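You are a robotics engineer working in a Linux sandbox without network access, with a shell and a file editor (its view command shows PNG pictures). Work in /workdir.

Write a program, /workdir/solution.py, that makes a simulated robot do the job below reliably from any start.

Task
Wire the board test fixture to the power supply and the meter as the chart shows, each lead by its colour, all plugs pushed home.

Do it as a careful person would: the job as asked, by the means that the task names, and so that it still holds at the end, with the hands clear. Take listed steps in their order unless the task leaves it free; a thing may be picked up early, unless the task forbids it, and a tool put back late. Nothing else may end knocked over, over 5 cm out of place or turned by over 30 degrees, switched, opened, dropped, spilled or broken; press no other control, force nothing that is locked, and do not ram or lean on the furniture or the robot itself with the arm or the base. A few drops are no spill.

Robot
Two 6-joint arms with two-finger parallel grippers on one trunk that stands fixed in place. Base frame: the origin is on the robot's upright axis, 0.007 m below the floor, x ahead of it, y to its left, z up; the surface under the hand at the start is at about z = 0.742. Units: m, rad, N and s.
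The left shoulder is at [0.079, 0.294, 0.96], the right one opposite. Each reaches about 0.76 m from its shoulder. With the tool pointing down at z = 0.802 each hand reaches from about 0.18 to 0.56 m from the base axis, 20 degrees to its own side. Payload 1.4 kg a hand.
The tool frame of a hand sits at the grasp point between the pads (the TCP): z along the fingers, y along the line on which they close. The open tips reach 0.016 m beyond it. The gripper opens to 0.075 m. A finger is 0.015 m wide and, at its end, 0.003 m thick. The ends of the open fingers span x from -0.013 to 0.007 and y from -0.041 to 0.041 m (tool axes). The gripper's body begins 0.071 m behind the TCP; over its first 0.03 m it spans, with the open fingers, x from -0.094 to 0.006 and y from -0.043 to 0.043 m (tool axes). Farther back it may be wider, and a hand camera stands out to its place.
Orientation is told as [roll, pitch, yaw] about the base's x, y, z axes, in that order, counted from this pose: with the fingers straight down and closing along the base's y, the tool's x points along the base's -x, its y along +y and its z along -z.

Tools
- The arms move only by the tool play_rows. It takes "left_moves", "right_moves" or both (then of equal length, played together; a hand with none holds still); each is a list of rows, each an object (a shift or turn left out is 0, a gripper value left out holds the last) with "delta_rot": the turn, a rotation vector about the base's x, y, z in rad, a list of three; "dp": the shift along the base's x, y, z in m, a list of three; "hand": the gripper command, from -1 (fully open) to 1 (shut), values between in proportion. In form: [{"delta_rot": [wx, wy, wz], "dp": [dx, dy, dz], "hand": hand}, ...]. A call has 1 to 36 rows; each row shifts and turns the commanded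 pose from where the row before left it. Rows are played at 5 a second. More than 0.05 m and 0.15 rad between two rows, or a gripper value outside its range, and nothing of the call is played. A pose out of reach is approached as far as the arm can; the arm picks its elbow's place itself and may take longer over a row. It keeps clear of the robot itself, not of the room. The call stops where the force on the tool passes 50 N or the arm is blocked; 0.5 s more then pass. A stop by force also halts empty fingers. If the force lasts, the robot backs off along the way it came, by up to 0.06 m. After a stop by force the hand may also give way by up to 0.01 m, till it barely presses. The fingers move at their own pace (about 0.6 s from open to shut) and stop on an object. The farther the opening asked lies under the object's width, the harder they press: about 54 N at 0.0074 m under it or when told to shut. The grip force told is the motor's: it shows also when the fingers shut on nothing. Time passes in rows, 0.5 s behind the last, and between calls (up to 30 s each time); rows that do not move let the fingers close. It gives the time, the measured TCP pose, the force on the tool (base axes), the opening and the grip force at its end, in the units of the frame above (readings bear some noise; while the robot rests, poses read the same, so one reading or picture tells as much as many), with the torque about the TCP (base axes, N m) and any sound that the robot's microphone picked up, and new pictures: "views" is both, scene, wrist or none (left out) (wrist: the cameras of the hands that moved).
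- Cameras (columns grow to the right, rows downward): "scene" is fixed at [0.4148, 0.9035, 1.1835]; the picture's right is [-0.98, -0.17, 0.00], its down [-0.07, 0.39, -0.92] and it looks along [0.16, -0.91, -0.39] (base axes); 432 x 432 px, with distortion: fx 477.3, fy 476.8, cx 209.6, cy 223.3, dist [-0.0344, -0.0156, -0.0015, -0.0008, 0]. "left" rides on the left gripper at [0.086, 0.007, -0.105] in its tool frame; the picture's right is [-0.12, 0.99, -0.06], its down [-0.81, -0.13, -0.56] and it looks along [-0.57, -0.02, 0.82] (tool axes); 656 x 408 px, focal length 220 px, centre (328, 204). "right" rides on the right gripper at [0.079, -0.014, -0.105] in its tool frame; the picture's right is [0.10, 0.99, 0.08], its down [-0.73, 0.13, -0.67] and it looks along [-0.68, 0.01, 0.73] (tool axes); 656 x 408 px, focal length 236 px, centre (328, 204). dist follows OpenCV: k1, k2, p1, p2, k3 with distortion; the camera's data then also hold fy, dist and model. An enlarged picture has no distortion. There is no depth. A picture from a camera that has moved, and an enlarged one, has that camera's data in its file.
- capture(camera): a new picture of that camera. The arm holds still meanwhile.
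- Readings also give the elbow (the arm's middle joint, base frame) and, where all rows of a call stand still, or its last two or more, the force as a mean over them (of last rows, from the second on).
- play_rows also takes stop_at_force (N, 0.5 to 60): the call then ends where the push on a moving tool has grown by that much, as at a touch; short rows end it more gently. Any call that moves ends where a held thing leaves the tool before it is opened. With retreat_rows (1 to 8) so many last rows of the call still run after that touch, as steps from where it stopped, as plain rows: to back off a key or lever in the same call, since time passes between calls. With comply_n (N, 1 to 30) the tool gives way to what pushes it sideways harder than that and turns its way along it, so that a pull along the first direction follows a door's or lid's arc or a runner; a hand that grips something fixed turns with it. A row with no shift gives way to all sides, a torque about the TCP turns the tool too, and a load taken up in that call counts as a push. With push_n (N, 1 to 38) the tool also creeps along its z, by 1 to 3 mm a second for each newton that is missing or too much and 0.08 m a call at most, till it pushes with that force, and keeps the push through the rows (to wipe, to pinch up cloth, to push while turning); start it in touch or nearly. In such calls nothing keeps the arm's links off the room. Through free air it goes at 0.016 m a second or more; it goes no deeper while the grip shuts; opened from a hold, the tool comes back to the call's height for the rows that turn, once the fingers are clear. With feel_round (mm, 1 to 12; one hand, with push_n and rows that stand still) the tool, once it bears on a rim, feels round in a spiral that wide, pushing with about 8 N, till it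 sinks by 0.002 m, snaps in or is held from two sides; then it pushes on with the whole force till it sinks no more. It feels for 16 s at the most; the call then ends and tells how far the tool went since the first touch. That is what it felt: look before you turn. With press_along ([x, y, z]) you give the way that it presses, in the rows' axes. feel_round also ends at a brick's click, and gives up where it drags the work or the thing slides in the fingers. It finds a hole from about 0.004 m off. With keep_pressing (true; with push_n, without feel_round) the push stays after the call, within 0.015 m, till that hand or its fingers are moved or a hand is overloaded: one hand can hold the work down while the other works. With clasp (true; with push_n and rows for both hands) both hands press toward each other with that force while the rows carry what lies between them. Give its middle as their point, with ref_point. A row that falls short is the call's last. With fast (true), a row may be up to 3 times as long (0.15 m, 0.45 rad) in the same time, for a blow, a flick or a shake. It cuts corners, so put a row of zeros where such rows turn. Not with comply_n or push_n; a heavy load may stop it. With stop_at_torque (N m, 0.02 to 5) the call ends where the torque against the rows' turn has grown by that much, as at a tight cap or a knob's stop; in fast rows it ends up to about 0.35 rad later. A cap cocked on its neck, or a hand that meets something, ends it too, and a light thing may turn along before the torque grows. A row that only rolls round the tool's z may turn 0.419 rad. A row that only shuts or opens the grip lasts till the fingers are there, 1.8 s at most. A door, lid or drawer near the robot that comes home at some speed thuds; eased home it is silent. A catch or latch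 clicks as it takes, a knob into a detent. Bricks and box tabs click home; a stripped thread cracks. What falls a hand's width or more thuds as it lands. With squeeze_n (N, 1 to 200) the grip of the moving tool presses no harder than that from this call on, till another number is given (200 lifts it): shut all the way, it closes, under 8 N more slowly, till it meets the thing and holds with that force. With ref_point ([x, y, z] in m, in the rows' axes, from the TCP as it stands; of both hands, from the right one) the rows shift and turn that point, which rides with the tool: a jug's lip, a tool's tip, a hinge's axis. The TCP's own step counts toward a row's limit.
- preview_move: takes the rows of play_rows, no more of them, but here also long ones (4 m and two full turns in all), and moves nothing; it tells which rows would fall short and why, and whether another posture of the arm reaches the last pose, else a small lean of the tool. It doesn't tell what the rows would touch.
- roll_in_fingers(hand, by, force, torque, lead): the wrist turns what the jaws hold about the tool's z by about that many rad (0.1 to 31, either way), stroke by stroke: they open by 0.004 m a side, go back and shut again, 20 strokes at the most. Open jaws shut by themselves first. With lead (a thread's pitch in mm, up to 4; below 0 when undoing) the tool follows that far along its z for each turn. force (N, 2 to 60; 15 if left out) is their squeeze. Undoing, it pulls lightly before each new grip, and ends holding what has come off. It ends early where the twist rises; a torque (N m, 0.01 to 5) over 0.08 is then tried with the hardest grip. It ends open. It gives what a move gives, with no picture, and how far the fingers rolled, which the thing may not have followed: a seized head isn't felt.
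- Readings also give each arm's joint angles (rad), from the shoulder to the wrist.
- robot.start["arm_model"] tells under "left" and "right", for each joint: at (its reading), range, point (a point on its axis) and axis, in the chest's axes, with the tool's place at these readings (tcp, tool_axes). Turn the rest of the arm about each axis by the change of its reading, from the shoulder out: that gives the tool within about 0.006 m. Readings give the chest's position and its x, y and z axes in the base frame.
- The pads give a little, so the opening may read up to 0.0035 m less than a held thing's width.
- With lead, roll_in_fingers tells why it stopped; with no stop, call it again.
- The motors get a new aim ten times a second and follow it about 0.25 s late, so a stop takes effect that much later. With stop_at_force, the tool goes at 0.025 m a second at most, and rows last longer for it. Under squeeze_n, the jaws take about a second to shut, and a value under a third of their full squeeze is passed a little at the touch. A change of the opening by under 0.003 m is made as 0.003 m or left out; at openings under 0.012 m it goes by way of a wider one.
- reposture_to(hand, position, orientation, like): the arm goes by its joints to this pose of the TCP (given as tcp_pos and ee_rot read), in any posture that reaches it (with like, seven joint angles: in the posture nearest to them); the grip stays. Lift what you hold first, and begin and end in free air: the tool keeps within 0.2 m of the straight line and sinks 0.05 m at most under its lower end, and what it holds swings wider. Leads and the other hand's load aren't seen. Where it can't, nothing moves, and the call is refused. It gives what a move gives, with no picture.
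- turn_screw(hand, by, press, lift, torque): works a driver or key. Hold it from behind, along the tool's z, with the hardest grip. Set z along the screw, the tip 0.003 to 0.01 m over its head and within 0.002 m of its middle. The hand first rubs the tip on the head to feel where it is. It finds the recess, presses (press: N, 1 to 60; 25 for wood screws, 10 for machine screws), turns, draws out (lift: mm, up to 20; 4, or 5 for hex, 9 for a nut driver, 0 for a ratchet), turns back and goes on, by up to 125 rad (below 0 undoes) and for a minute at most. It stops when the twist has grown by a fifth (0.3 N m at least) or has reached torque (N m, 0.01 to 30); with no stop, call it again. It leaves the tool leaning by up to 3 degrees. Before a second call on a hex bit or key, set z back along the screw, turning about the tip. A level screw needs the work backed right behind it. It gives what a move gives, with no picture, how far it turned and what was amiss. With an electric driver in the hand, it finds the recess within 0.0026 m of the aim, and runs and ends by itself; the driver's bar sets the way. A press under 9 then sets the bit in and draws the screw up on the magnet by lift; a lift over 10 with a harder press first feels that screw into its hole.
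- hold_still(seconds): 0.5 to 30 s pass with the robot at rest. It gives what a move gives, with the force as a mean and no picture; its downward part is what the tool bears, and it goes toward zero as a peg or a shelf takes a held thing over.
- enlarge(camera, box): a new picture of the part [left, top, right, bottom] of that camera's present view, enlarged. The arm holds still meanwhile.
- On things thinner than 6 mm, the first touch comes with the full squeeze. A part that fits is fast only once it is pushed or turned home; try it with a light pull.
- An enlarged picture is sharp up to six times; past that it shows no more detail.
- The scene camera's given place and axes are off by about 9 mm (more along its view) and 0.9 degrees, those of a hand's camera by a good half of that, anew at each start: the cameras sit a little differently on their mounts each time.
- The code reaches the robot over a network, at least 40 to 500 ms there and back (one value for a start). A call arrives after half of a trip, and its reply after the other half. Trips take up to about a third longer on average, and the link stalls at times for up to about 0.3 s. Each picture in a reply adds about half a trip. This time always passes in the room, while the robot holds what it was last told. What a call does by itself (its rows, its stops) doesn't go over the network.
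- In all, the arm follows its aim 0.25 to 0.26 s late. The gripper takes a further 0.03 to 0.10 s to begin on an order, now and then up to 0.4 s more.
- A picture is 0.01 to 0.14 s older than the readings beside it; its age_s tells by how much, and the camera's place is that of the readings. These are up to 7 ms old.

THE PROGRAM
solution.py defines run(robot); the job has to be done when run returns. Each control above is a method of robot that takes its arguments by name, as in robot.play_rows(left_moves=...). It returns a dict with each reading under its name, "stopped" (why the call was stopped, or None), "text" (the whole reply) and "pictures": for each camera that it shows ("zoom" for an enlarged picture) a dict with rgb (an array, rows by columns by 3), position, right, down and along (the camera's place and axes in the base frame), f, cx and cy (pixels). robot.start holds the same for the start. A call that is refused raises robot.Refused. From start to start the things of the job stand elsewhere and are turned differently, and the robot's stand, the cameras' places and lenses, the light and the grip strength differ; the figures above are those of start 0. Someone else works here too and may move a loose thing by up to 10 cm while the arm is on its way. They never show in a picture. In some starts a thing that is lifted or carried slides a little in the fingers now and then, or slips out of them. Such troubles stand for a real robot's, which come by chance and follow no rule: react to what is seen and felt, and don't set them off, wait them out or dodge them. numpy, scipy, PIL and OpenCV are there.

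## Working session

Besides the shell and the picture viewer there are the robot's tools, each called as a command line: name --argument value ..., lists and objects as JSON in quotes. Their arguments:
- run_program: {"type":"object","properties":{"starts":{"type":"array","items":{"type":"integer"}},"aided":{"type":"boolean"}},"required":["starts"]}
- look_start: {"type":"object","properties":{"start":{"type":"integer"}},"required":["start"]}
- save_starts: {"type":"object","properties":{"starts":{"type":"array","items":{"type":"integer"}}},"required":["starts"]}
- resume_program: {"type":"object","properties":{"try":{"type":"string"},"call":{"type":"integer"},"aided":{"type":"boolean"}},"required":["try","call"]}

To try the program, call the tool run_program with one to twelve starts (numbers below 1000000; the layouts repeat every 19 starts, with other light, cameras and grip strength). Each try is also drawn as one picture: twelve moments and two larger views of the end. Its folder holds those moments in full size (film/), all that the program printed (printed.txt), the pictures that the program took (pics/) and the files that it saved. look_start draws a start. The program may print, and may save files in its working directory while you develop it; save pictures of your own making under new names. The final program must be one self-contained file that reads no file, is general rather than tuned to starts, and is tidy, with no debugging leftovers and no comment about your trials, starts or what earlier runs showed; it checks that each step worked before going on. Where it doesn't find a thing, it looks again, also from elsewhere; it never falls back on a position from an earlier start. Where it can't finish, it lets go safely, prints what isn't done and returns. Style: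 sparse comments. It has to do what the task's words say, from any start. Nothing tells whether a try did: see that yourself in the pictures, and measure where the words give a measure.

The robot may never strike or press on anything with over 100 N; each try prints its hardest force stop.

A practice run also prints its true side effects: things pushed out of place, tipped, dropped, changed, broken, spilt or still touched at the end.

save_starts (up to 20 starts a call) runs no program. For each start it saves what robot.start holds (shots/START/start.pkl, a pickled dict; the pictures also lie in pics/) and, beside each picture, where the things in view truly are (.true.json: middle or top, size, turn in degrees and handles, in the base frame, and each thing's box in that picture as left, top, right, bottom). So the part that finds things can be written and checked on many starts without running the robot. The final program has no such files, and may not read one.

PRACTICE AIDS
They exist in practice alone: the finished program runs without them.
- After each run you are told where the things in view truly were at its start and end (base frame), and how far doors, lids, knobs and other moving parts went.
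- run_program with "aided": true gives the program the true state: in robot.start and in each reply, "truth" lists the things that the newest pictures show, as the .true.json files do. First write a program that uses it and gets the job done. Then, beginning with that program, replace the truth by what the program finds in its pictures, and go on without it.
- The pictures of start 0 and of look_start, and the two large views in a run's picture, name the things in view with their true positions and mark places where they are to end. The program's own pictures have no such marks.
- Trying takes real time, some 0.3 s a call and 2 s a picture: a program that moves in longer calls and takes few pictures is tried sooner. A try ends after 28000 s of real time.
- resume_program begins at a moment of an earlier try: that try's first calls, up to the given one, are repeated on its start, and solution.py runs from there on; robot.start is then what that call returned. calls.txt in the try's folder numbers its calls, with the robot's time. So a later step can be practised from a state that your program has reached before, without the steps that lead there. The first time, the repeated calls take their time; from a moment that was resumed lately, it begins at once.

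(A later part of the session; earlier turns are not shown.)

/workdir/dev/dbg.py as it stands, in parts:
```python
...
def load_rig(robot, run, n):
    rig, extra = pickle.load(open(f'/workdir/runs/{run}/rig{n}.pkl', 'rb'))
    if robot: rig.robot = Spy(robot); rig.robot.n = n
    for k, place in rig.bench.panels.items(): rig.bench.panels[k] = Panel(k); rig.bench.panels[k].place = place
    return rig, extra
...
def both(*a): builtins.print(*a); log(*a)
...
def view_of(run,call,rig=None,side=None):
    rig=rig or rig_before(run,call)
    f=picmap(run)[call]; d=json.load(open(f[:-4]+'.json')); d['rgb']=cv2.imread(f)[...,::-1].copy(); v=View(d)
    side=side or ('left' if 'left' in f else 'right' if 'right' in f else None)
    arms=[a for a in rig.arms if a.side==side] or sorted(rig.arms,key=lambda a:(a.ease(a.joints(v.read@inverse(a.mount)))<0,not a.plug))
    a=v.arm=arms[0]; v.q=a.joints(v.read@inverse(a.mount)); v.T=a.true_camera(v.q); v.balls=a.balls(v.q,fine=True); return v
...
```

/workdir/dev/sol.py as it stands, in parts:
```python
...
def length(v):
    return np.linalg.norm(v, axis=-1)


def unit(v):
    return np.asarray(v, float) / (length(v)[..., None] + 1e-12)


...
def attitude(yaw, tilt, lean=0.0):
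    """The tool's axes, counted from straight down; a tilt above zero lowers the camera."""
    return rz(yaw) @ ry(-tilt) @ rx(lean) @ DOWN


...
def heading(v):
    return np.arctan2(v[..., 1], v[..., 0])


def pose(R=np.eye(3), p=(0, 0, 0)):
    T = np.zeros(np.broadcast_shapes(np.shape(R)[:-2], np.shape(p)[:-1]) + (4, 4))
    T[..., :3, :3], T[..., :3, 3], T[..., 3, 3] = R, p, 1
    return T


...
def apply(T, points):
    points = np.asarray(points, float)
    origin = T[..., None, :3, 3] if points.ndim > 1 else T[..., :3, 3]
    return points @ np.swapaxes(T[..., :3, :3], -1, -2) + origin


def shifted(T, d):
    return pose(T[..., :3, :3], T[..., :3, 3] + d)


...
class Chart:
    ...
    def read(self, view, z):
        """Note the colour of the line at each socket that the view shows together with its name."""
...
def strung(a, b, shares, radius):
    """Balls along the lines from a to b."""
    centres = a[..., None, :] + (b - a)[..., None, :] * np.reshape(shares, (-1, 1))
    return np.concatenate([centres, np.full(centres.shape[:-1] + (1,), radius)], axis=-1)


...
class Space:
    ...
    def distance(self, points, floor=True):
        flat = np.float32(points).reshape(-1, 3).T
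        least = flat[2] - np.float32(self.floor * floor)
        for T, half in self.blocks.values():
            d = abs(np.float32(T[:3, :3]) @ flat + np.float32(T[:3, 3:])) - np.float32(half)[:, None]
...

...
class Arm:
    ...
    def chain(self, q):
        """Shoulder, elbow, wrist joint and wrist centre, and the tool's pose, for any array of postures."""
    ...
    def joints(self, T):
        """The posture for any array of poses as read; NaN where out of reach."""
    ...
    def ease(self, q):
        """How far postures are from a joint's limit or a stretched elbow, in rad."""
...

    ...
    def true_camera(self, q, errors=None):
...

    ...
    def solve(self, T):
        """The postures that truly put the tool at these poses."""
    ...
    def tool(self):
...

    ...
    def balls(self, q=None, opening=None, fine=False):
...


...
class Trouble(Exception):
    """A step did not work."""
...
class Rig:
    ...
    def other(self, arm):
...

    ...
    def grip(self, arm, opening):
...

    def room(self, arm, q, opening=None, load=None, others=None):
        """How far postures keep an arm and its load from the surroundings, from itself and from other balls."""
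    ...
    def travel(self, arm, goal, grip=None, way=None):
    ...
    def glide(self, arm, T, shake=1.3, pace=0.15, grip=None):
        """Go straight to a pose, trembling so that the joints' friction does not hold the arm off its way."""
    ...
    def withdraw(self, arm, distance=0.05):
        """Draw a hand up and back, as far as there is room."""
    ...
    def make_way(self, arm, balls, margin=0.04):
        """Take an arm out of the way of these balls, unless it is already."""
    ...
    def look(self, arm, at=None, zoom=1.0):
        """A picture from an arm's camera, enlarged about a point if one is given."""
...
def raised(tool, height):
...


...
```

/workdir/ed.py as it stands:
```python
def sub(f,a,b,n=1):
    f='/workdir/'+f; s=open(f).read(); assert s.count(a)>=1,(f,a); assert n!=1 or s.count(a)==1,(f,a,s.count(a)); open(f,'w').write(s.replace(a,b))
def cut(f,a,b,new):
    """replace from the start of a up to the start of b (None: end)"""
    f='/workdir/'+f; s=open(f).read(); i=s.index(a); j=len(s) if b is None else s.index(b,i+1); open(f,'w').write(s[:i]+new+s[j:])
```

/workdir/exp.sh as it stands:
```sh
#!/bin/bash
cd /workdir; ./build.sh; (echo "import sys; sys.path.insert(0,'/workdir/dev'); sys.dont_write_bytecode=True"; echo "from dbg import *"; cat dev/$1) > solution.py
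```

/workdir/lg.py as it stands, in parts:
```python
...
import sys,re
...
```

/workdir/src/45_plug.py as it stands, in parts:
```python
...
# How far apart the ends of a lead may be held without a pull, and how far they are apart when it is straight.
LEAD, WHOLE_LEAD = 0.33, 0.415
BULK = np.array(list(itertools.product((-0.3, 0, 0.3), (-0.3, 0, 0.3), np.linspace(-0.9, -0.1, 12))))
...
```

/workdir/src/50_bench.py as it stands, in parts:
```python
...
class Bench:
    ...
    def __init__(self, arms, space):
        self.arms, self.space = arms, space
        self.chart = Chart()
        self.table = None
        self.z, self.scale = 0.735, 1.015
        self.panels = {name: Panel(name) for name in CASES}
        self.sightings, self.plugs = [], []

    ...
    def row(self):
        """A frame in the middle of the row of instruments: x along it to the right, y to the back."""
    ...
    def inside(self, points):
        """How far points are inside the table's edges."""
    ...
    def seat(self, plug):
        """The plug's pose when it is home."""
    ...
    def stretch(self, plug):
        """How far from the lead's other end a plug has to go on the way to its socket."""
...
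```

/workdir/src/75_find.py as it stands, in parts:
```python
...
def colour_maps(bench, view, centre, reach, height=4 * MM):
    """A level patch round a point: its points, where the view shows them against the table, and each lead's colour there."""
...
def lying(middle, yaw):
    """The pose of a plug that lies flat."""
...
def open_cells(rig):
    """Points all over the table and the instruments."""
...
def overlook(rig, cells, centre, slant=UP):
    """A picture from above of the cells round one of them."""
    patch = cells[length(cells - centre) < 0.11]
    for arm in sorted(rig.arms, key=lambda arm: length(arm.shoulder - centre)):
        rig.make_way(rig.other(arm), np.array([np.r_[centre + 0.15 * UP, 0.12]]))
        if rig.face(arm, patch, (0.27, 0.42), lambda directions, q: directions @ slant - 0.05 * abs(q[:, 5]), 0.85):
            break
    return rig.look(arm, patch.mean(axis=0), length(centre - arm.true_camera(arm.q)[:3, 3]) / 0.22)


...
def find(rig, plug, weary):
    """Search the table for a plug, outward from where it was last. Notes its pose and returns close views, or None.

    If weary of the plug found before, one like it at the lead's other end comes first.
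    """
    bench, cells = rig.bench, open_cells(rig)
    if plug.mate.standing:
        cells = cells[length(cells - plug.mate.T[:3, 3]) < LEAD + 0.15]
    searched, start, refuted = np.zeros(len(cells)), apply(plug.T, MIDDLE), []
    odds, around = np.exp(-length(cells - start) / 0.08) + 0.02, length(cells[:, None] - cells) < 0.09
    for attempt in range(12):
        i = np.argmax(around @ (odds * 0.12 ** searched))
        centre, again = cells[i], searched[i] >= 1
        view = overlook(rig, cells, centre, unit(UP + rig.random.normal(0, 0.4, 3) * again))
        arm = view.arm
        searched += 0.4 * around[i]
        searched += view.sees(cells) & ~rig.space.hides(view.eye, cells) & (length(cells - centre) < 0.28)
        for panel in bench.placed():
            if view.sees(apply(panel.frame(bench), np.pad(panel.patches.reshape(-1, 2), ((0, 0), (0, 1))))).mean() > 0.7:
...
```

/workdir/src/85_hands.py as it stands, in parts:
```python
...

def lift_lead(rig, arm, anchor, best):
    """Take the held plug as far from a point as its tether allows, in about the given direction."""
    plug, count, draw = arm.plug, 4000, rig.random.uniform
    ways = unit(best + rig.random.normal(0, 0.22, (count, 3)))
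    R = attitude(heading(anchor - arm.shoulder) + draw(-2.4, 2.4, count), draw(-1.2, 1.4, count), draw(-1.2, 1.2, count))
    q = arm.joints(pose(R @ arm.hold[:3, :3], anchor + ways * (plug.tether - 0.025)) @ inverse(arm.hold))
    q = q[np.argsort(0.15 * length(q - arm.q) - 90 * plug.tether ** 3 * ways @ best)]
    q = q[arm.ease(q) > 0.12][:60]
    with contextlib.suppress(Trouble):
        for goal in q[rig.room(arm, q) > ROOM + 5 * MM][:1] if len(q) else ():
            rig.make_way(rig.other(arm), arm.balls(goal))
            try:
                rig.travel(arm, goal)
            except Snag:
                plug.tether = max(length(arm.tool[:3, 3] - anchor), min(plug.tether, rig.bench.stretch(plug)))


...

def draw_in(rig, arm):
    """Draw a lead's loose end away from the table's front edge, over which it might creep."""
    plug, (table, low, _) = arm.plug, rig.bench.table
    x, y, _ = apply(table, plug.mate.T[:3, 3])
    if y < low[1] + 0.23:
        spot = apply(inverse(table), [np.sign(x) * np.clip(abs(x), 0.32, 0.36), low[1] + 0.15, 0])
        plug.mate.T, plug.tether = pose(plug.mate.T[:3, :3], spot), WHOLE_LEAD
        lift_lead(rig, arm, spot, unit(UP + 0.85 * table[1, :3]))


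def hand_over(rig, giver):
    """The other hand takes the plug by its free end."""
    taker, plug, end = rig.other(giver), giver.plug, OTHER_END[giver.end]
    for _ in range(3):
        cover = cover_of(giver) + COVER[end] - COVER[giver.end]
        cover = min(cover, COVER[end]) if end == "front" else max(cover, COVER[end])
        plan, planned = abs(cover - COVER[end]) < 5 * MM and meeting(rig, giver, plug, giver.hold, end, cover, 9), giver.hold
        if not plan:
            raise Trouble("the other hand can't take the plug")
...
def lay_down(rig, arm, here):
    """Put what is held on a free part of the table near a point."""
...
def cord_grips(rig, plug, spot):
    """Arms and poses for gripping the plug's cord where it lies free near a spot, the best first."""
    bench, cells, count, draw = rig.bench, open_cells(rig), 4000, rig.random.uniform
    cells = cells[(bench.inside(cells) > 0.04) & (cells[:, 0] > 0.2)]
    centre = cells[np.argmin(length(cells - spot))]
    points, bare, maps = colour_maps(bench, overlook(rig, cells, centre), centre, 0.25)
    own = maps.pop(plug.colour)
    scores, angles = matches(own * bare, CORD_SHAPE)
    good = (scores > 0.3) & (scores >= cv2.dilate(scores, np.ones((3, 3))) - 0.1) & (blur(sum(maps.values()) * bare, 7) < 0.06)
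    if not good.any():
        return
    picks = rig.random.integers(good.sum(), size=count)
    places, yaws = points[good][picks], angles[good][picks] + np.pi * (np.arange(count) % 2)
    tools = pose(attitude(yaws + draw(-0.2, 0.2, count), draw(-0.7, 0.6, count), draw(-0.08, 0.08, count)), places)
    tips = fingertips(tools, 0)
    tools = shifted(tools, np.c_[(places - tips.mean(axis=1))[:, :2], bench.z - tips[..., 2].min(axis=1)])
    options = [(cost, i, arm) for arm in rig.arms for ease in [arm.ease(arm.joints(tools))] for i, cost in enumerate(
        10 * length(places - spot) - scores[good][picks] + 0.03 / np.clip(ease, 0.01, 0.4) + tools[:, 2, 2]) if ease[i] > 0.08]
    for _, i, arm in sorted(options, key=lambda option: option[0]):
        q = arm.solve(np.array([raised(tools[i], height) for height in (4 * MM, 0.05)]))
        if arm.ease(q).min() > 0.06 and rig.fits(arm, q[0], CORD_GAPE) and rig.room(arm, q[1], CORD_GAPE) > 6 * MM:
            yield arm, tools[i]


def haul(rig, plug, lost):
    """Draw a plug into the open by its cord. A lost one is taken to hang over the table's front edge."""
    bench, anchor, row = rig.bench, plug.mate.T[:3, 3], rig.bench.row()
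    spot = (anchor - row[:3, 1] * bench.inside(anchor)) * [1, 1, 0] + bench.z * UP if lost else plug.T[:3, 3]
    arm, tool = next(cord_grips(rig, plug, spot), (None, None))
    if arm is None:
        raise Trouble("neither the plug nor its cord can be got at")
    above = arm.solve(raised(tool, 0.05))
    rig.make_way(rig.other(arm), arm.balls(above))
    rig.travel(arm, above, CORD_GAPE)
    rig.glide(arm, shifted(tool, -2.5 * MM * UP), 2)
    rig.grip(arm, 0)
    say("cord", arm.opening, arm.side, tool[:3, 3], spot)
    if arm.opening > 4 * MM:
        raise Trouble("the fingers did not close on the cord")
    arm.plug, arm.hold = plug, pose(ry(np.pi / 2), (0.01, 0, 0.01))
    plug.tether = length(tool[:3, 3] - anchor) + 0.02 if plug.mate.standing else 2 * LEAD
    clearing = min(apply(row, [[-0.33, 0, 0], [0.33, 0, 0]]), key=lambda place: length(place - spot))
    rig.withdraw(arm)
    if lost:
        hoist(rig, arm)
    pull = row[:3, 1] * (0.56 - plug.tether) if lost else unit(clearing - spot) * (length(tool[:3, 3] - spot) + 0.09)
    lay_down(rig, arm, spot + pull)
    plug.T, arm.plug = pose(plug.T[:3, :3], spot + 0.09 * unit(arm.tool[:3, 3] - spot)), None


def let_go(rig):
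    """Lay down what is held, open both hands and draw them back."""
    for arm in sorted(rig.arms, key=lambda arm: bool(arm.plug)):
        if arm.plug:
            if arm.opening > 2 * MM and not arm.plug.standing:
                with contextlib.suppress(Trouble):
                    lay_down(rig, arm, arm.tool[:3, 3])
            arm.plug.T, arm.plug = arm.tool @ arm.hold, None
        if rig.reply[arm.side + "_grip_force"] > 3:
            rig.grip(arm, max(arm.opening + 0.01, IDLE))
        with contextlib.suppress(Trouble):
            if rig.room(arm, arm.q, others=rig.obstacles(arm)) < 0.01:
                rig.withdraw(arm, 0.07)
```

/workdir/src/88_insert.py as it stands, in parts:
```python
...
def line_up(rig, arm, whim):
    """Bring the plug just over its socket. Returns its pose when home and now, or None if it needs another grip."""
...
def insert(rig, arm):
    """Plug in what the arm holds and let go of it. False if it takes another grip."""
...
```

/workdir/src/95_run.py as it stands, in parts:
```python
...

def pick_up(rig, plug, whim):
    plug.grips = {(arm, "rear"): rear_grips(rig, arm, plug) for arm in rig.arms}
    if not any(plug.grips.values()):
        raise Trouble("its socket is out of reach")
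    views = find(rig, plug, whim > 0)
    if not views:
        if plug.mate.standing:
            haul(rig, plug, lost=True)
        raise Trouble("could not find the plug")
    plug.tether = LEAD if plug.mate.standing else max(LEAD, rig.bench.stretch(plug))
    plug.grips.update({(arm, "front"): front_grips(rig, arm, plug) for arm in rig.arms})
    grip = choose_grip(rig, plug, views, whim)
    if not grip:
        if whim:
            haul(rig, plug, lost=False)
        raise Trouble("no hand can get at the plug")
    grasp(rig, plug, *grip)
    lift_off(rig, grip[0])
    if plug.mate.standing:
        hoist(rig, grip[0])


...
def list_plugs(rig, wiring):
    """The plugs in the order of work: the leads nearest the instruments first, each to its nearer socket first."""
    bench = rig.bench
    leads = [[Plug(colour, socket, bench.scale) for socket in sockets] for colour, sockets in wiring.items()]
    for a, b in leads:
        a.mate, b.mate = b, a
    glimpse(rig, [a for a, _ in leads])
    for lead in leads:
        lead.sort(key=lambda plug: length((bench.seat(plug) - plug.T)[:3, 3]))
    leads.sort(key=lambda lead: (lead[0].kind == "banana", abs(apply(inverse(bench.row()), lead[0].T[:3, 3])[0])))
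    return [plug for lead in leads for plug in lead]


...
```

View /workdir/v/a.png

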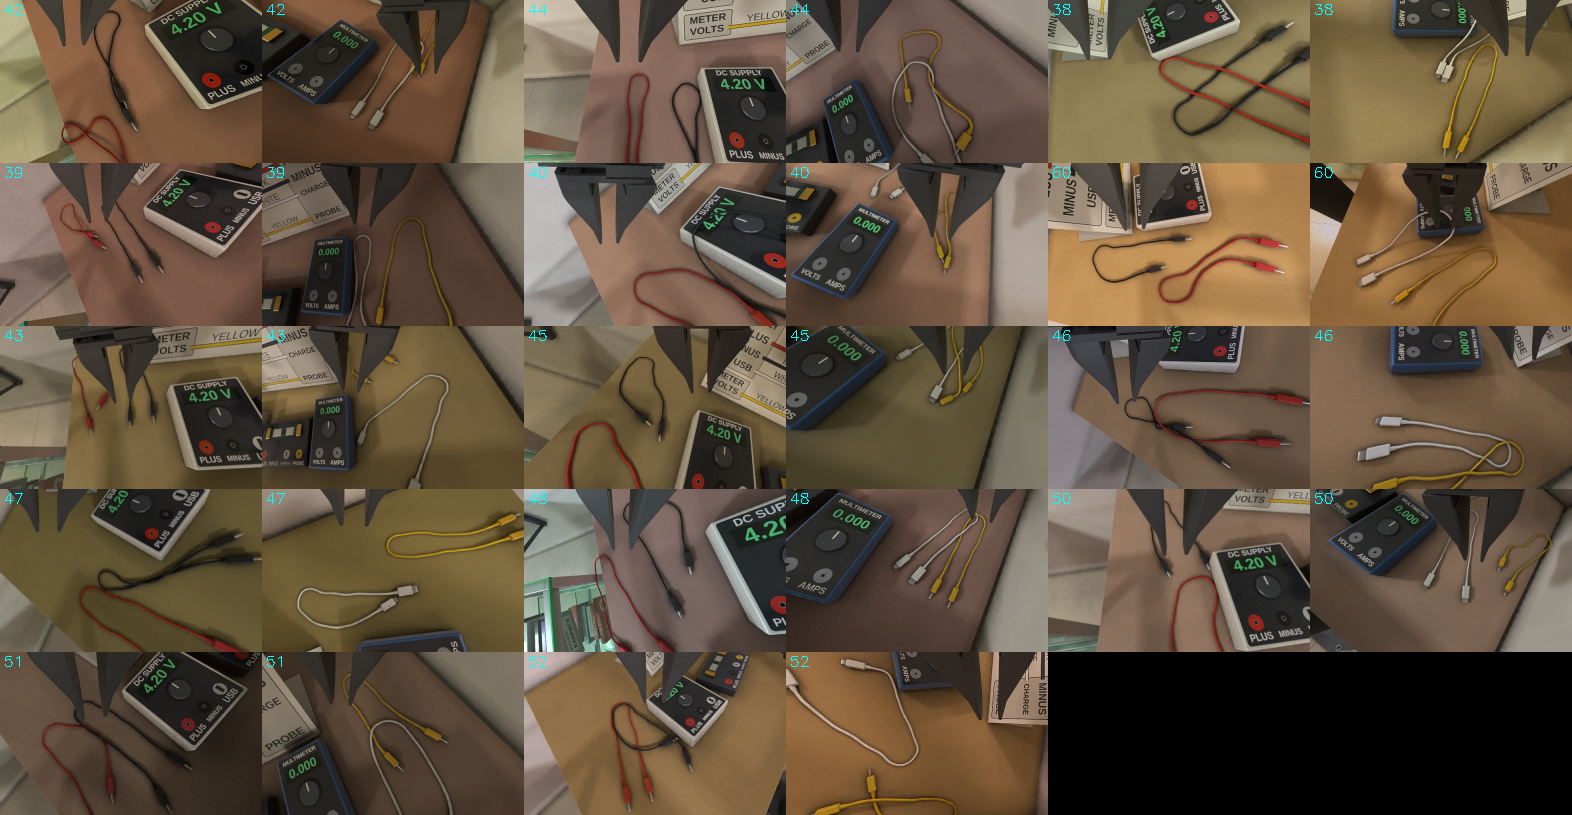

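```bash
cd /workdir; cat > /tmp/p.py <<'E'
import sys; sys.path.insert(0,'/workdir')
from ed import *
sub('src/45_plug.py','0.33, 0.415','0.29, 0.42')
cut('src/85_hands.py','def lift_lead(','def hand_over(','''def carry(rig, arm, point, places, costs):
    """Take a point of the held plug to the cheapest of the places that the hand can reach."""
    count, draw = len(places), rig.random.uniform
    R = attitude(heading(places - arm.shoulder) + draw(-2.4, 2.4, count), draw(-1.2, 1.5, count), draw(-1.2, 1.2, count))
    q = arm.joints(pose(R, places - R @ apply(arm.hold, point)))
    q = q[np.argsort(0.15 * length(q - arm.q) + costs)]
    q = q[arm.ease(q) > 0.12][:60]
    for goal in q[rig.room(arm, q) > ROOM + 5 * MM][:1] if len(q) else ():
        rig.make_way(rig.other(arm), np.vstack([arm.balls(goal), strung(*arm.chain(goal)[1][:3, 3] - [0 * UP, UP], (0.1, 0.2), 0.05)]))
        rig.travel(arm, goal)


def hoist(rig, arm):
    """Lift a lead high over its other end, so that its cord can't catch on a corner."""
    plug = arm.plug
    anchor, here = plug.mate.T[:3, 3], (arm.tool @ arm.hold)[:3, 3]
    best = unit(UP - 0.6 * rig.bench.row()[:3, 1] + 0.4 * unit(here - anchor))
    ways = unit(best + rig.random.normal(0, 0.25, (3000, 3)))
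    with contextlib.suppress(Trouble):
        try:
            carry(rig, arm, np.zeros(3), anchor + ways * (plug.tether - 0.025), -3 * ways @ best)
        except Snag:
            plug.tether = max(length(arm.tool[:3, 3] - anchor), min(plug.tether, rig.bench.stretch(plug)))


def clearing(rig, plug, socket):
    """A spot on the table within a lead's length of a socket, where a plug is easy to pick up."""
    bench, cells = rig.bench, open_cells(rig)
    reach = np.min([length((cells - arm.shoulder)[:, :2]) for arm in rig.arms], axis=0)
    cord = length(cells - socket)
    spare = [rig.space.distance(cells, floor=False) - 0.1, bench.inside(cells) - 0.15, cells[:, 0] - 0.32, 0.42 - reach,
             2 * (0.33 - cord), 0.4 * (cord - 0.22)]
    loose = {other.colour for other in bench.plugs if not other.standing} - {plug.colour}
    strewn = np.reshape([point for colour in loose for point in bench.cords[colour]], (-1, 3))
    crowd = np.exp(-(length(cells[:, None] - strewn) / 0.04) ** 2).sum(axis=1)
    return cells[np.argmax(np.minimum(spare, 0).sum(axis=0) - 0.06 * crowd / (crowd + 3))]


def dangle(rig, arm):
    """Let a lead hang free, which untwists it and draws it out of the others, over a good spot for its loose end."""
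    plug, socket = arm.plug, rig.bench.seat(arm.plug)[:3, 3]
    spot = clearing(rig, plug, socket)
    plug.mate.T, plug.tether = pose(plug.mate.T[:3, :3], spot), 2 * WHOLE_LEAD
    offsets = rig.random.normal(0, 0.015, (4000, 3)) * rig.random.uniform(0, 3, (4000, 1))
    try:
        carry(rig, arm, -0.06 * UP, spot + (WHOLE_LEAD - 0.04) * UP + offsets, 12 * length(offsets))
    except Trouble:
        say("dangle", 0)
    plug.tether = max(LEAD, rig.bench.stretch(plug))


''')
sub('src/88_insert.py','draw_in(','dangle(')
sub('src/75_find.py','''    return rig.look(arm, patch.mean(axis=0), length(centre - arm.true_camera(arm.q)[:3, 3]) / 0.22)
''','''    view = rig.look(arm, patch.mean(axis=0), length(centre - arm.true_camera(arm.q)[:3, 3]) / 0.22)
    points, bare, maps = colour_maps(rig.bench, view, centre, 0.22)
    for colour, strength in maps.items():
        rig.bench.cords.setdefault(colour, []).extend(points[bare & (strength > 0.7) & (rig.bench.inside(points) > 0.02)][::20])
    return view
''')
sub('src/75_find.py','"""A picture from above of the cells round one of them."""','"""A picture from above of the cells round one of them. Notes where it shows leads lying."""')
sub('src/50_bench.py','self.sightings, self.plugs = [], []','self.sightings, self.plugs, self.cords = [], [], {}')
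sub('src/95_run.py','''        lead.sort(key=lambda plug: length((bench.seat(plug) - plug.T)[:3, 3]))''','''        lead.sort(key=lambda plug: length((bench.seat(plug) - plug.T)[:3, 3]) + LIGHTNESS[plug.socket[0]])''')
sub('src/95_run.py','''def pick_up(''','''# A lead's first plug should go to an instrument that it can't easily drag along.
LIGHTNESS = {"supply": 0.0, "fixture": 0.05, "meter": 0.25}


def pick_up(''')
sub('src/95_run.py','plug.tether = LEAD if plug.mate.standing else max(LEAD, rig.bench.stretch(plug))','plug.tether = max(LEAD, rig.bench.stretch(plug)) + 0.04 * (not plug.mate.standing)')
sub('src/85_hands.py','''    clearing = min(apply(row, [[-0.33, 0, 0], [0.33, 0, 0]]), key=lambda place: length(place - spot))
''','''    goal = min(apply(row, [[-0.33, 0, 0], [0.33, 0, 0]]), key=lambda place: length(place - spot))
''')
sub('src/85_hands.py','unit(clearing - spot)','unit(goal - spot)')
E
python3 /tmp/p.py; grep -E "^ ?@" runs/046_start48/log.txt | head -5
cat > dev/e16.py <<'E'
class Watch(Spy):
    def __getattr__(s, name):
        f=Spy.__getattr__(s,name)
        def g(**k):
            r=f(**k)
            if name=='play_rows':
                st=[f.name for f in traceback.extract_stack()][-7:-3]
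                if 'push' in st or 'press' in st or 'settle' in st: return r
                c=s.r.capture(camera='scene'); T=c['truth']; P=[np.array(t['centre']) for t in T if t['name']==s.colour+' plug']
                a=[a for a in s.rig.arms if a.plug]
                log('W',s.n,st[1],*[np.int32(p*1000) for p in P])
            return r
        return g
def prep(robot,run,n):
    rig,_=load_rig(robot,run,n); rig.robot=Watch(robot); rig.robot.n=n; rig.robot.rig=rig
    if not hasattr(rig.bench,'cords'):
        rig.bench.cords={}
        calls=[int(l.split()[0]) for l in open(f'/workdir/runs/{run}/times.txt') if 'enlarge' in l and 'glimpse' in l]
        for c,side,x in zip(calls,('left','right'),(-.33,.33)):
            v=view_of(run,c,rig,side); points,bare,maps=colour_maps(rig.bench,v,apply(rig.bench.row(),[x,0,0]),.22)
            for colour,s in maps.items(): rig.bench.cords.setdefault(colour,[]).extend(points[bare&(s>.7)&(rig.bench.inside(points)>.02)][::20])
    return rig
def run(robot):
    run,n=open('/workdir/dev/which.txt').read().split(); rig=prep(robot,run,int(n))
    arm=[a for a in rig.arms if a.plug][0]; plug=arm.plug; rig.robot.colour=plug.colour
    dangle(rig,arm); both('spot',plug.mate.T[:3,3],{c:len(p) for c,p in rig.bench.cords.items()})
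    line_up(rig,arm,0); both(hs(arm.hold))
E
./exp.sh e16.py; echo 046_start52 701 > dev/which.txt
```

```text
@48 t121 w>fCHARGE
 @68 right rear a97 r0 p[20.7 -0.  10.4] w 0.012 cover 14.0
 @82 left front a135 r-90 p[1.6 0.2 9.3] w 0.007 cover 9.5
 @95 right rear a13 r-0 p[ 4.6 -0.1 29.4] w 0.012 cover 12.7
@135 t287 w>sUSB
```

resume_program --try "046_start52" --call 701 --aided true

```text
start 52: the program ran to its end; ended at 1309 s after 34 calls; force stops 0; side effects: tr red lead a is still touched; tr red lead is still touched; picture: runs/047_start52/film.png
truly, at the start (base frame, m): red test lead middle [0.608, 0.339, 0.745]; red plug middle [0.482, 0.375, 0.747], turned 65.0 degrees; red plug middle [0.5, 0.415, 0.747], turned 65.0 degrees; black test lead middle [0.594, 0.307, 0.747]; black plug middle [0.457, 0.284, 0.748], turned 60.0 degrees; black plug middle [0.51, 0.283, 0.748], turned 156.0 degrees; white test lead middle [0.529, -0.316, 0.744]; white plug middle [0.397, -0.28, 0.746], turned 45.0 degrees; white plug middle [0.461, -0.224, 0.746], turned 101.0 degrees; yellow test lead middle [0.638, -0.471, 0.746]; yellow plug middle [0.549, -0.419, 0.747], turned 26.0 degrees; yellow plug middle [0.507, -0.462, 0.748], turned 110.0 degrees; bench power supply middle [0.535, 0.189, 0.768], turned -92.0 degrees; board test fixture middle [0.529, 0.001, 0.76], turned -79.0 degrees; bench meter middle [0.583, -0.169, 0.765], turned -63.0 degrees
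truly, at the end (base frame, m): red test lead middle [0.433, 0.308, 0.79]; red plug middle [0.489, 0.232, 0.823], turned -11.0 degrees; red plug middle [0.467, 0.48, 0.747], turned -11.0 degrees; black test lead middle [0.543, 0.126, 0.803]; black plug middle [0.49, 0.19, 0.801], turned -105.0 degrees; black plug middle [0.498, 0.014, 0.783], turned 34.0 degrees; white test lead middle [0.54, 0.081, 0.794]; white plug middle [0.489, 0.151, 0.804], turned 178.0 degrees; white plug middle [0.506, -0.024, 0.786], turned -167.0 degrees; yellow test lead middle [0.469, -0.152, 0.808]; yellow plug middle [0.513, -0.063, 0.783], turned -164.0 degrees; yellow plug middle [0.438, -0.171, 0.796], turned 175.0 degrees; bench power supply middle [0.535, 0.189, 0.768], turned -92.0 degrees; board test fixture middle [0.529, 0.001, 0.76], turned -79.0 degrees; bench meter middle [0.487, -0.185, 0.765], turned -81.0 degrees; wiring chart middle [0.821, -0.035, 0.871], turned -81.0 degrees
spot [0.4519 0.3566 0.7501] {'red': 51, 'yellow': 46, 'white': 151, 'black': 93}
a12 r89 p[ 6.   0.6 30.3]
```

```bash
cd /workdir; grep -E "^W|hindered|dangle" runs/047_start52/log.txt | cut -c1-100
```

```text
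W 702 carry [431 299 926] [482 484 747]
W 703 carry [448 309 941] [482 484 747]
W 704 carry [477 322 983] [483 484 748]
W 705 carry [ 491  331 1033] [484 484 752]
W 706 carry [ 492  332 1058] [485 486 753]
W 707 carry [ 487  334 1097] [479 488 754]
W 708 line_up [ 487  334 1097] [469 488 754]
W 709 line_up [ 495  321 1078] [469 487 753]
W 710 line_up [ 508  298 1032] [468 484 752]
W 711 line_up [511 277 991] [467 482 750]
W 712 line_up [507 258 956] [467 481 748]
W 713 line_up [492 234 909] [467 480 747]
W 714 line_up [491 232 905] [467 480 747]
W 717 run [489 232 823] [467 480 747]
W 719 triangulate [489 232 823] [467 480 747]
```

```bash
cd /workdir; sed -i 's/0.29, 0.42/0.29, 0.44/' src/45_plug.py; sed -i 's/spot + (WHOLE_LEAD - 0.04) \* UP/spot + WHOLE_LEAD * UP/' src/85_hands.py; ./exp.sh e16.py
```

```text
(no output)
```

resume_program --try "046_start52" --call 701 --aided true

```text
start 52: the program ran to its end; ended at 1313 s after 38 calls; force stops 0; side effects: tr red lead a is still touched; tr red lead is still touched; picture: runs/048_start52/film.png
truly, at the start (base frame, m): red test lead middle [0.608, 0.339, 0.745]; red plug middle [0.482, 0.375, 0.747], turned 65.0 degrees; red plug middle [0.5, 0.415, 0.747], turned 65.0 degrees; black test lead middle [0.594, 0.307, 0.747]; black plug middle [0.457, 0.284, 0.748], turned 60.0 degrees; black plug middle [0.51, 0.283, 0.748], turned 156.0 degrees; white test lead middle [0.529, -0.316, 0.744]; white plug middle [0.397, -0.28, 0.746], turned 45.0 degrees; white plug middle [0.461, -0.224, 0.746], turned 101.0 degrees; yellow test lead middle [0.638, -0.471, 0.746]; yellow plug middle [0.549, -0.419, 0.747], turned 26.0 degrees; yellow plug middle [0.507, -0.462, 0.748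], turned 110.0 degrees; bench power supply middle [0.535, 0.189, 0.768], turned -92.0 degrees; board test fixture middle [0.529, 0.001, 0.76], turned -79.0 degrees; bench meter middle [0.583, -0.169, 0.765], turned -63.0 degrees
truly, at the end (base frame, m): red test lead middle [0.429, 0.281, 0.789]; red plug middle [0.491, 0.231, 0.824], turned -11.0 degrees; red plug middle [0.467, 0.444, 0.747], turned -10.0 degrees; black test lead middle [0.543, 0.126, 0.803]; black plug middle [0.49, 0.19, 0.801], turned -105.0 degrees; black plug middle [0.498, 0.014, 0.783], turned 34.0 degrees; white test lead middle [0.54, 0.081, 0.794]; white plug middle [0.489, 0.151, 0.804], turned 178.0 degrees; white plug middle [0.506, -0.024, 0.786], turned -167.0 degrees; yellow test lead middle [0.469, -0.152, 0.808]; yellow plug middle [0.513, -0.063, 0.783], turned -164.0 degrees; yellow plug middle [0.438, -0.171, 0.796], turned 175.0 degrees; bench power supply middle [0.535, 0.189, 0.768], turned -92.0 degrees; board test fixture middle [0.529, 0.001, 0.76], turned -79.0 degrees; bench meter middle [0.487, -0.185, 0.765], turned -81.0 degrees; wiring chart middle [0.821, -0.035, 0.871], turned -81.0 degrees
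spot [0.4519 0.3566 0.7501] {'red': 51, 'yellow': 46, 'white': 151, 'black': 93}
a11 r89 p[ 6.   0.6 30.2]
```

```bash
cd /workdir; grep -E "^W|hindered|dangle" runs/048_start52/log.txt | cut -c1-100; echo 046_start48 95 > dev/which.txt
```

```text
W 702 carry [432 298 928] [482 484 747]
W 703 carry [458 309 955] [482 484 747]
W 704 carry [480 321 992] [483 484 748]
W 705 carry [ 496  331 1037] [484 486 751]
W 706 carry [ 502  338 1073] [486 488 753]
W 707 carry [ 502  343 1111] [488 490 754]
W 708 carry [ 496  349 1161] [472 471 764]
W 709 line_up [ 496  349 1161] [465 460 764]
W 710 line_up [ 510  338 1139] [465 455 762]
W 711 line_up [ 525  322 1096] [465 448 756]
W 712 line_up [ 533  304 1054] [467 445 751]
W 713 line_up [ 532  286 1012] [467 444 750]
W 714 line_up [525 266 976] [467 444 748]
W 715 line_up [513 249 942] [467 443 747]
W 716 line_up [491 232 907] [467 444 747]
W 719 run [491 231 824] [467 444 747]
W 721 triangulate [491 231 824] [467 444 747]
```

resume_program --try "046_start48" --call 95 --aided true

```text
start 48: the program ran to its end; ended at 269 s after 48 calls; force stops 0; side effects: tr white lead b is still touched; tr white lead is still touched; picture: runs/049_start48/film.png
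truly, at the start (base frame, m): red test lead middle [0.334, 0.492, 0.726]; red plug middle [0.214, 0.409, 0.731], turned 126.0 degrees; red plug middle [0.215, 0.492, 0.731], turned 134.0 degrees; black test lead middle [0.442, 0.354, 0.728]; black plug middle [0.354, 0.314, 0.731], turned 80.0 degrees; black plug middle [0.284, 0.366, 0.731], turned 98.0 degrees; white test lead middle [0.431, -0.331, 0.728]; white plug middle [0.304, -0.31, 0.73], turned 77.0 degrees; white plug middle [0.315, -0.269, 0.729], turned 70.0 degrees; yellow test lead middle [0.424, -0.383, 0.729]; yellow plug middle [0.292, -0.4, 0.731], turned 87.0 degrees; yellow plug middle [0.294, -0.356, 0.731], turned 87.0 degrees; bench power supply middle [0.316, 0.198, 0.753], turned -91.0 degrees; board test fixture middle [0.333, 0.011, 0.744], turned -95.0 degrees; bench meter middle [0.291, -0.16, 0.749], turned -86.0 degrees; wiring chart middle [0.644, -0.043, 0.855], turned -88.0 degrees
truly, at the end (base frame, m): red test lead middle [0.334, 0.492, 0.726]; red plug middle [0.214, 0.409, 0.731], turned 126.0 degrees; red plug middle [0.215, 0.492, 0.731], turned 134.0 degrees; black test lead middle [0.442, 0.354, 0.728]; black plug middle [0.354, 0.314, 0.731], turned 80.0 degrees; black plug middle [0.284, 0.366, 0.731], turned 98.0 degrees; white test lead middle [0.383, 0.004, 0.773]; white plug middle [0.471, -0.159, 0.73], turned -150.0 degrees; white plug middle [0.298, -0.009, 0.785], turned 174.0 degrees; yellow test lead middle [0.449, -0.413, 0.73]; board test fixture middle [0.333, 0.011, 0.744], turned -95.0 degrees; bench power supply middle [0.316, 0.198, 0.753], turned -91.0 degrees; bench meter middle [0.291, -0.16, 0.749], turned -86.0 degrees; wiring chart middle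 [0.644, -0.043, 0.855], turned -88.0 degrees
spot [ 0.45   -0.2924  0.7358] {'red': 30, 'yellow': 68, 'white': 47, 'black': 31}
a13 r1 p[ 5.3 -0.1 29.1]
```

```bash
cd /workdir; grep -E "^W|hindered|dangle" runs/049_start48/log.txt | cut -c1-100
```

```text
W 96 carry [ 294 -320  734] [ 343 -224  874]
W 97 carry [ 293 -323  733] [ 371 -234  895]
W 98 carry [ 293 -321  734] [ 397 -243  922]
W 99 carry [ 297 -323  737] [ 424 -252  958]
W 100 carry [ 321 -326  743] [ 442 -259  999]
W 101 carry [ 511 -331  748] [ 459 -266 1050]
W 102 travel [ 500 -352  756] [ 462 -264 1056]
    hindered [-3.7  0.9 -2.4  8.4 15.5  1. ]
W 103 carry [ 497 -334  800] [ 469 -268 1103]
W 104 carry [ 493 -335  850] [ 473 -270 1149]
W 105 line_up [ 491 -336  849] [ 473 -270 1149]
W 106 line_up [ 494 -323  837] [ 476 -235 1132]
W 107 line_up [ 500 -298  816] [ 477 -214 1109]
W 108 line_up [ 505 -263  783] [ 471 -171 1070]
W 109 line_up [ 507 -224  765] [ 463 -152 1052]
W 110 line_up [ 505 -203  748] [ 446 -116 1016]
W 111 line_up [ 502 -194  743] [424 -84 986]
W 112 line_up [ 499 -190  738] [399 -62 955]
W 113 line_up [ 498 -189  734] [361 -33 920]
W 114 line_up [ 493 -184  733] [335 -22 896]
W 115 line_up [ 482 -171  732] [301  -9 874]
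W 118 run [ 471 -159  730] [298  -9 785]
W 120 triangulate [ 471 -159  730] [298  -9 785]
```

```bash
cd /workdir; cat > /tmp/p.py <<'E'
import sys; sys.path.insert(0,'/workdir')
from ed import *
sub('src/45_plug.py','0.29, 0.44','0.29, 0.5')
sub('src/85_hands.py','''        carry(rig, arm, -0.06 * UP, spot + WHOLE_LEAD * UP + offsets, 12 * length(offsets))
''','''        for height, onward in ((WHOLE_LEAD, -0.015), (0.31, 0.03)):
            carry(rig, arm, -0.06 * UP, spot + height * UP + onward * unit(socket - spot) + offsets, 12 * length(offsets))
''')
E
python3 /tmp/p.py; sed -i 's/line_up(rig,arm,0); both(hs(arm.hold))/line_up(rig,arm,0); both(hs(arm.hold)); insert.__globals__["dangle"]=lambda *a:0; insert(rig,arm); overlook(rig,open_cells(rig),plug.mate.T[:3,3])/' dev/e16.py; ./exp.sh e16.py
```

```text
(no output)
```

resume_program --try "046_start48" --call 95 --aided true

```text
start 48: the program ran to its end; ended at 319 s after 89 calls; force stops 0; side effects: none; picture: runs/050_start48/film.png
truly, at the start (base frame, m): red test lead middle [0.334, 0.492, 0.726]; red plug middle [0.214, 0.409, 0.731], turned 126.0 degrees; red plug middle [0.215, 0.492, 0.731], turned 134.0 degrees; black test lead middle [0.442, 0.354, 0.728]; black plug middle [0.354, 0.314, 0.731], turned 80.0 degrees; black plug middle [0.284, 0.366, 0.731], turned 98.0 degrees; white test lead middle [0.431, -0.331, 0.728]; white plug middle [0.304, -0.31, 0.73], turned 77.0 degrees; white plug middle [0.315, -0.269, 0.729], turned 70.0 degrees; yellow test lead middle [0.424, -0.383, 0.729]; yellow plug middle [0.292, -0.4, 0.731], turned 87.0 degrees; yellow plug middle [0.294, -0.356, 0.731], turned 87.0 degrees; bench power supply middle [0.316, 0.198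, 0.753], turned -91.0 degrees; board test fixture middle [0.333, 0.011, 0.744], turned -95.0 degrees; bench meter middle [0.291, -0.16, 0.749], turned -86.0 degrees; wiring chart middle [0.644, -0.043, 0.855], turned -88.0 degrees
truly, at the end (base frame, m): red test lead middle [0.334, 0.492, 0.726]; red plug middle [0.214, 0.409, 0.731], turned 126.0 degrees; black test lead middle [0.442, 0.354, 0.728]; black plug middle [0.354, 0.314, 0.731], turned 80.0 degrees; black plug middle [0.284, 0.366, 0.731], turned 98.0 degrees; white test lead middle [0.381, 0.003, 0.77]; white plug middle [0.442, -0.162, 0.73], turned -158.0 degrees; white plug middle [0.301, -0.007, 0.773], turned 175.0 degrees; yellow test lead middle [0.461, -0.41, 0.738]; yellow plug middle [0.293, -0.408, 0.731], turned -82.0 degrees; yellow plug middle [0.593, -0.305, 0.731], turned 123.0 degrees; bench power supply middle [0.316, 0.198, 0.753], turned -91.0 degrees; board test fixture middle [0.333, 0.011, 0.744], turned -95.0 degrees; bench meter middle [0.291, -0.16, 0.749], turned -86.0 degrees; wiring chart middle [0.644, -0.043, 0.855], turned -88.0 degrees
spot [ 0.45   -0.2924  0.7358] {'red': 30, 'yellow': 68, 'white': 47, 'black': 31}
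a14 r-0 p[ 4.9 -0.1 29.5]
```

```bash
cd /workdir; grep -E "^W|hindered|dangle" runs/050_start48/log.txt | cut -c1-100 | awk 'NR%2'; echo 046_start52 701 > dev/which.txt
```

```text
W 96 carry [ 296 -314  733] [ 333 -220  869]
W 98 carry [ 293 -322  733] [ 397 -242  919]
W 100 carry [ 359 -338  743] [ 450 -265 1000]
    hindered [-3.2 -1.   0.1  5.5  3.7  2.6]
W 103 carry [ 558 -393  776] [ 477 -276 1077]
W 105 carry [ 478 -321  873] [ 486 -282 1167]
    hindered [ 0.6  0.4 -3.7  6.5 14.9  4.5]
W 108 travel [ 498 -353  922] [ 481 -283 1215]
W 109 carry [ 501 -352  885] [ 482 -278 1182]
W 111 carry [ 510 -327  799] [ 473 -260 1105]
W 113 carry [ 506 -325  748] [ 444 -240 1027]
W 115 line_up [ 506 -309  742] [ 437 -215 1010]
W 117 line_up [ 501 -303  735] [ 405 -133  957]
W 119 line_up [ 488 -257  734] [360 -64 914]
W 121 line_up [ 449 -172  732] [302  -7 878]
W 126 triangulate [ 442 -162  730] [299  -9 787]
W 129 line_up [ 442 -162  730] [299  -8 863]
W 134 triangulate [ 442 -162  730] [301 -10 784]
W 145 insert [ 442 -162  730] [301  -7 773]
W 147 overlook [ 442 -162  730] [301  -7 773]
```

resume_program --try "046_start52" --call 701 --aided true

```text
start 52: the program ran to its end; ended at 1357 s after 78 calls; force stops 0; side effects: none; picture: runs/051_start52/film.png
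truly, at the start (base frame, m): red test lead middle [0.608, 0.339, 0.745]; red plug middle [0.482, 0.375, 0.747], turned 65.0 degrees; red plug middle [0.5, 0.415, 0.747], turned 65.0 degrees; black test lead middle [0.594, 0.307, 0.747]; black plug middle [0.457, 0.284, 0.748], turned 60.0 degrees; black plug middle [0.51, 0.283, 0.748], turned 156.0 degrees; white test lead middle [0.529, -0.316, 0.744]; white plug middle [0.397, -0.28, 0.746], turned 45.0 degrees; white plug middle [0.461, -0.224, 0.746], turned 101.0 degrees; yellow test lead middle [0.638, -0.471, 0.746]; yellow plug middle [0.549, -0.419, 0.747], turned 26.0 degrees; yellow plug middle [0.507, -0.462, 0.748], turned 110.0 degrees; bench power supply middle [0.535, 0.189, 0.768], turned -92.0 degrees; board test fixture middle [0.529, 0.001, 0.76], turned -79.0 degrees; bench meter middle [0.583, -0.169, 0.765], turned -63.0 degrees
truly, at the end (base frame, m): red test lead middle [0.418, 0.262, 0.784]; red plug middle [0.492, 0.229, 0.802], turned -1.0 degrees; red plug middle [0.437, 0.421, 0.747], turned -9.0 degrees; black test lead middle [0.543, 0.126, 0.803]; black plug middle [0.49, 0.19, 0.801], turned -106.0 degrees; black plug middle [0.498, 0.014, 0.783], turned 34.0 degrees; white test lead middle [0.54, 0.081, 0.794]; white plug middle [0.489, 0.151, 0.804], turned 178.0 degrees; white plug middle [0.506, -0.024, 0.786], turned -167.0 degrees; yellow test lead middle [0.469, -0.152, 0.808]; yellow plug middle [0.513, -0.063, 0.783], turned -164.0 degrees; board test fixture middle [0.529, 0.001, 0.76], turned -79.0 degrees; bench power supply middle [0.535, 0.189, 0.768], turned -92.0 degrees; bench meter middle [0.487, -0.185, 0.765], turned -81.0 degrees; wiring chart middle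 [0.821, -0.035, 0.871], turned -81.0 degrees
spot [0.4519 0.3566 0.7501] {'red': 51, 'yellow': 46, 'white': 151, 'black': 93}
a11 r91 p[ 6.   0.5 30.4]
```

```bash
cd /workdir; grep -E "^W|hindered|dangle" runs/051_start52/log.txt | cut -c1-100| awk 'NR%2'; python3 -c "
import cv2,glob,numpy as np
ims=[]
for r in ('050_start48','051_start52'):
    fs=sorted(glob.glob(f'runs/{r}/pics/*zoom*.png')); ims.append(cv2.imread(fs[-1])[::-1,::-1])
cv2.imwrite('v/a.png',cv2.resize(np.hstack(ims),None,fx=.7,fy=.7))"
```

```text
W 702 carry [428 299 925] [482 484 747]
W 704 carry [480 326 983] [483 484 747]
W 706 carry [ 509  349 1072] [486 488 753]
W 708 carry [ 508  361 1159] [476 476 765]
W 710 carry [ 492  364 1217] [416 370 798]
W 712 carry [ 500  352 1162] [428 388 766]
W 714 carry [ 498  329 1054] [444 403 750]
W 716 line_up [ 496  326 1041] [444 403 750]
W 718 line_up [510 282 973] [436 421 747]
W 720 line_up [491 232 907] [436 421 747]
W 725 triangulate [490 231 824] [436 421 747]
W 728 line_up [491 236 899] [436 421 747]
W 732 insert [491 230 823] [436 421 747]
W 736 insert [492 230 818] [436 421 747]
W 747 drive_home [492 229 802] [437 421 747]
```

View /workdir/v/a.png

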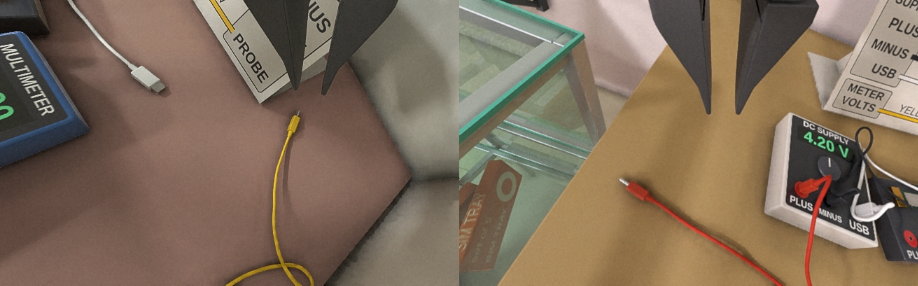

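```bash
cd /workdir; cat > /tmp/p.py <<'E'
import sys; sys.path.insert(0,'/workdir')
from ed import *
cut('src/85_hands.py','def haul(','def let_go','''def haul(rig, plug, lost):
    """Draw a plug into the open by its cord. A lost one is taken to be beyond where the cord was last to be seen."""
    bench, anchor, spot = rig.bench, plug.mate.T[:3, 3], plug.T[:3, 3]
    seen = sorted((p for p in bench.cords[plug.colour] if length(p - anchor) < 0.4), key=lambda p: length(p - anchor))
    if lost and seen:
        spot = seen[int(0.85 * len(seen))]
    arm, tool = next(cord_grips(rig, plug, spot), (None, None))
    if arm is None:
        raise Trouble("neither the plug nor its cord can be got at")
    above = arm.solve(raised(tool, 0.05))
    rig.make_way(rig.other(arm), arm.balls(above))
    rig.travel(arm, above, CORD_GAPE)
    rig.glide(arm, shifted(tool, -2.5 * MM * UP), 2)
    rig.grip(arm, 0)
    say("cord", arm.opening, arm.side, tool[:3, 3], spot)
    if arm.opening > 4 * MM:
        raise Trouble("the fingers did not close on the cord")
    arm.plug, arm.hold = plug, pose(ry(np.pi / 2), (0.01, 0, 0.01))
    plug.tether = length(tool[:3, 3] - anchor) + 0.02 if plug.mate.standing else WHOLE_LEAD
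    rig.withdraw(arm)
    if lost:
        hoist(rig, arm)
        plug.tether -= 0.045
    goal = clearing(rig, plug, bench.seat(plug.mate)[:3, 3])
    lay_down(rig, arm, spot + unit(goal - spot) * (length(tool[:3, 3] - spot) + (0.3 if lost else 0.09)))
    plug.T, arm.plug = pose(plug.T[:3, :3], spot + 0.09 * unit(arm.tool[:3, 3] - spot)), None


''')
sub('src/85_hands.py','''    if not good.any():
        return
    picks''','''    good &= length(points - plug.mate.T[:3, 3]) > 0.12 * plug.mate.standing
    if not good.any():
        return
    picks''')
sub('src/75_find.py','''    searched, start, refuted = np.zeros(len(cells)), apply(plug.T, MIDDLE), []
''','''    searched, start, refuted = np.zeros(len(cells)), apply(plug.T, MIDDLE), []
    bench.cords[plug.colour] = []
''')
sub('src/75_find.py','< LEAD + 0.15]','< WHOLE_LEAD]')
E
python3 /tmp/p.py; ./lg.py 046_start51 170-183 | cut -c1-100|head -14; ./lg.py 046_start51 334-364 | cut -c1-100 | head -32; ./pics.py 046_start51 170-196,334-380 7 .28
```

```text
@170 t372 w>sUSB
 37 white d [-0.3 -4.6 -5.6] [-8.2 -3.5 -16.7] q [0.84 0.84 0.34]
 38 white d [-0.8 2.3 -0.9] [7.1 -3.1 23.7] q [0.84 0.59 0.47]
 39 white d [-1.6 -0.2 -0.1] [1.4 -2.2 -0.] q [0.88 0.31 0.76]
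 40 white d [-0.2 -0.5 -0.4] [0.1 -0. 0.2] q [0.81 0.45 0.82]
 grip 16.3
 ! 182 white lead to supply USB: the fingers did not close on the plug
@182 t401 w>sUSB
 41 white d [2.1 -1.2 0.8] [-0.4 -6.2 8.7] q [0.95 0.59 0.87]
 42 white d [-0.2 -0.4 -0.5] [1. -2.8 24.1] q [0.93 0.73 0.61]
 43 white d [-0.6 -0.3 -2.1] [-0.3 -1.1 0.5] q [0.94 0.69 0.87]
 44 white d [-0.5 -0.6 -0.] [0.2 -0.9 1.1] q [0.93 0.72 0.91]
 grip 14.2
 45 white d [-0.6 0.6 0.4] [0.8 0.2 0.2] q [0.81 0.62 0.72]
@334 t689 b>fMINUS
 79 black d [1.1 -1.1 -0.1] [1.3 3.3 11.] q [0.67 0.81 0.75]
 80 black d [-0.8 0.9 -0.1] [-2.6 -3.1 18.6] q [0.69 0.85 0.8]
 81 black d [-0.1 -0.1 -2.1] [-0.4 -0.7 -0.3] q [0.72 0.8 0.85]
 82 black d [-0.2 0.2 0.8] [0.5 0.4 -0.2] q [0.58 0.78 0.86]
 grip 13.0
 ! 346 black lead to fixture MINUS: the fingers did not close on the plug
@346 t715 b>fMINUS
 83 black d [1.5 -0.7 0.9] [-0.5 -0.3 26.] q [0.78 0.84 0.83]
 84 black d [-1. 0.7 0.7] [-0.2 -0.3 11.3] q [0.7 0.85 0.82]
 85 black d [-0.6 -0.5 2.9] [0.3 0.2 0.1] q [0.68 0.41 0.64]
 86 black d [-0.7 0.8 -0.6] [-0.3 -0.4 0.] q [0.64 0.4 0.77]
 grip 12.7
 ! 363 black lead to fixture MINUS: the fingers did not close on the plug
@363 t756 b>fMINUS
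 87 black d [1.8 -1.4 -0.2] [1.7 -0.2 29.7] q [0.79 0.83 0.83]
 88 black d [-0.7 0.8 0.5] [-0.1 -0.7 7.5] q [0.81 0.84 0.84]
 89 black d [-0.7 0.2 1.6] [0.7 0. 0.3] q [0.72 0.49 0.62]
 90 black d [-0.9 1. 0.4] [-0.4 -0.8 0.3] q [0.75 0.48 0.74]
 grip 9.6
 91 black d [-2.2 -0.7 -0.7] [-0.4 3.2 -0.] q [0.78 0.83 0.6]
28
```

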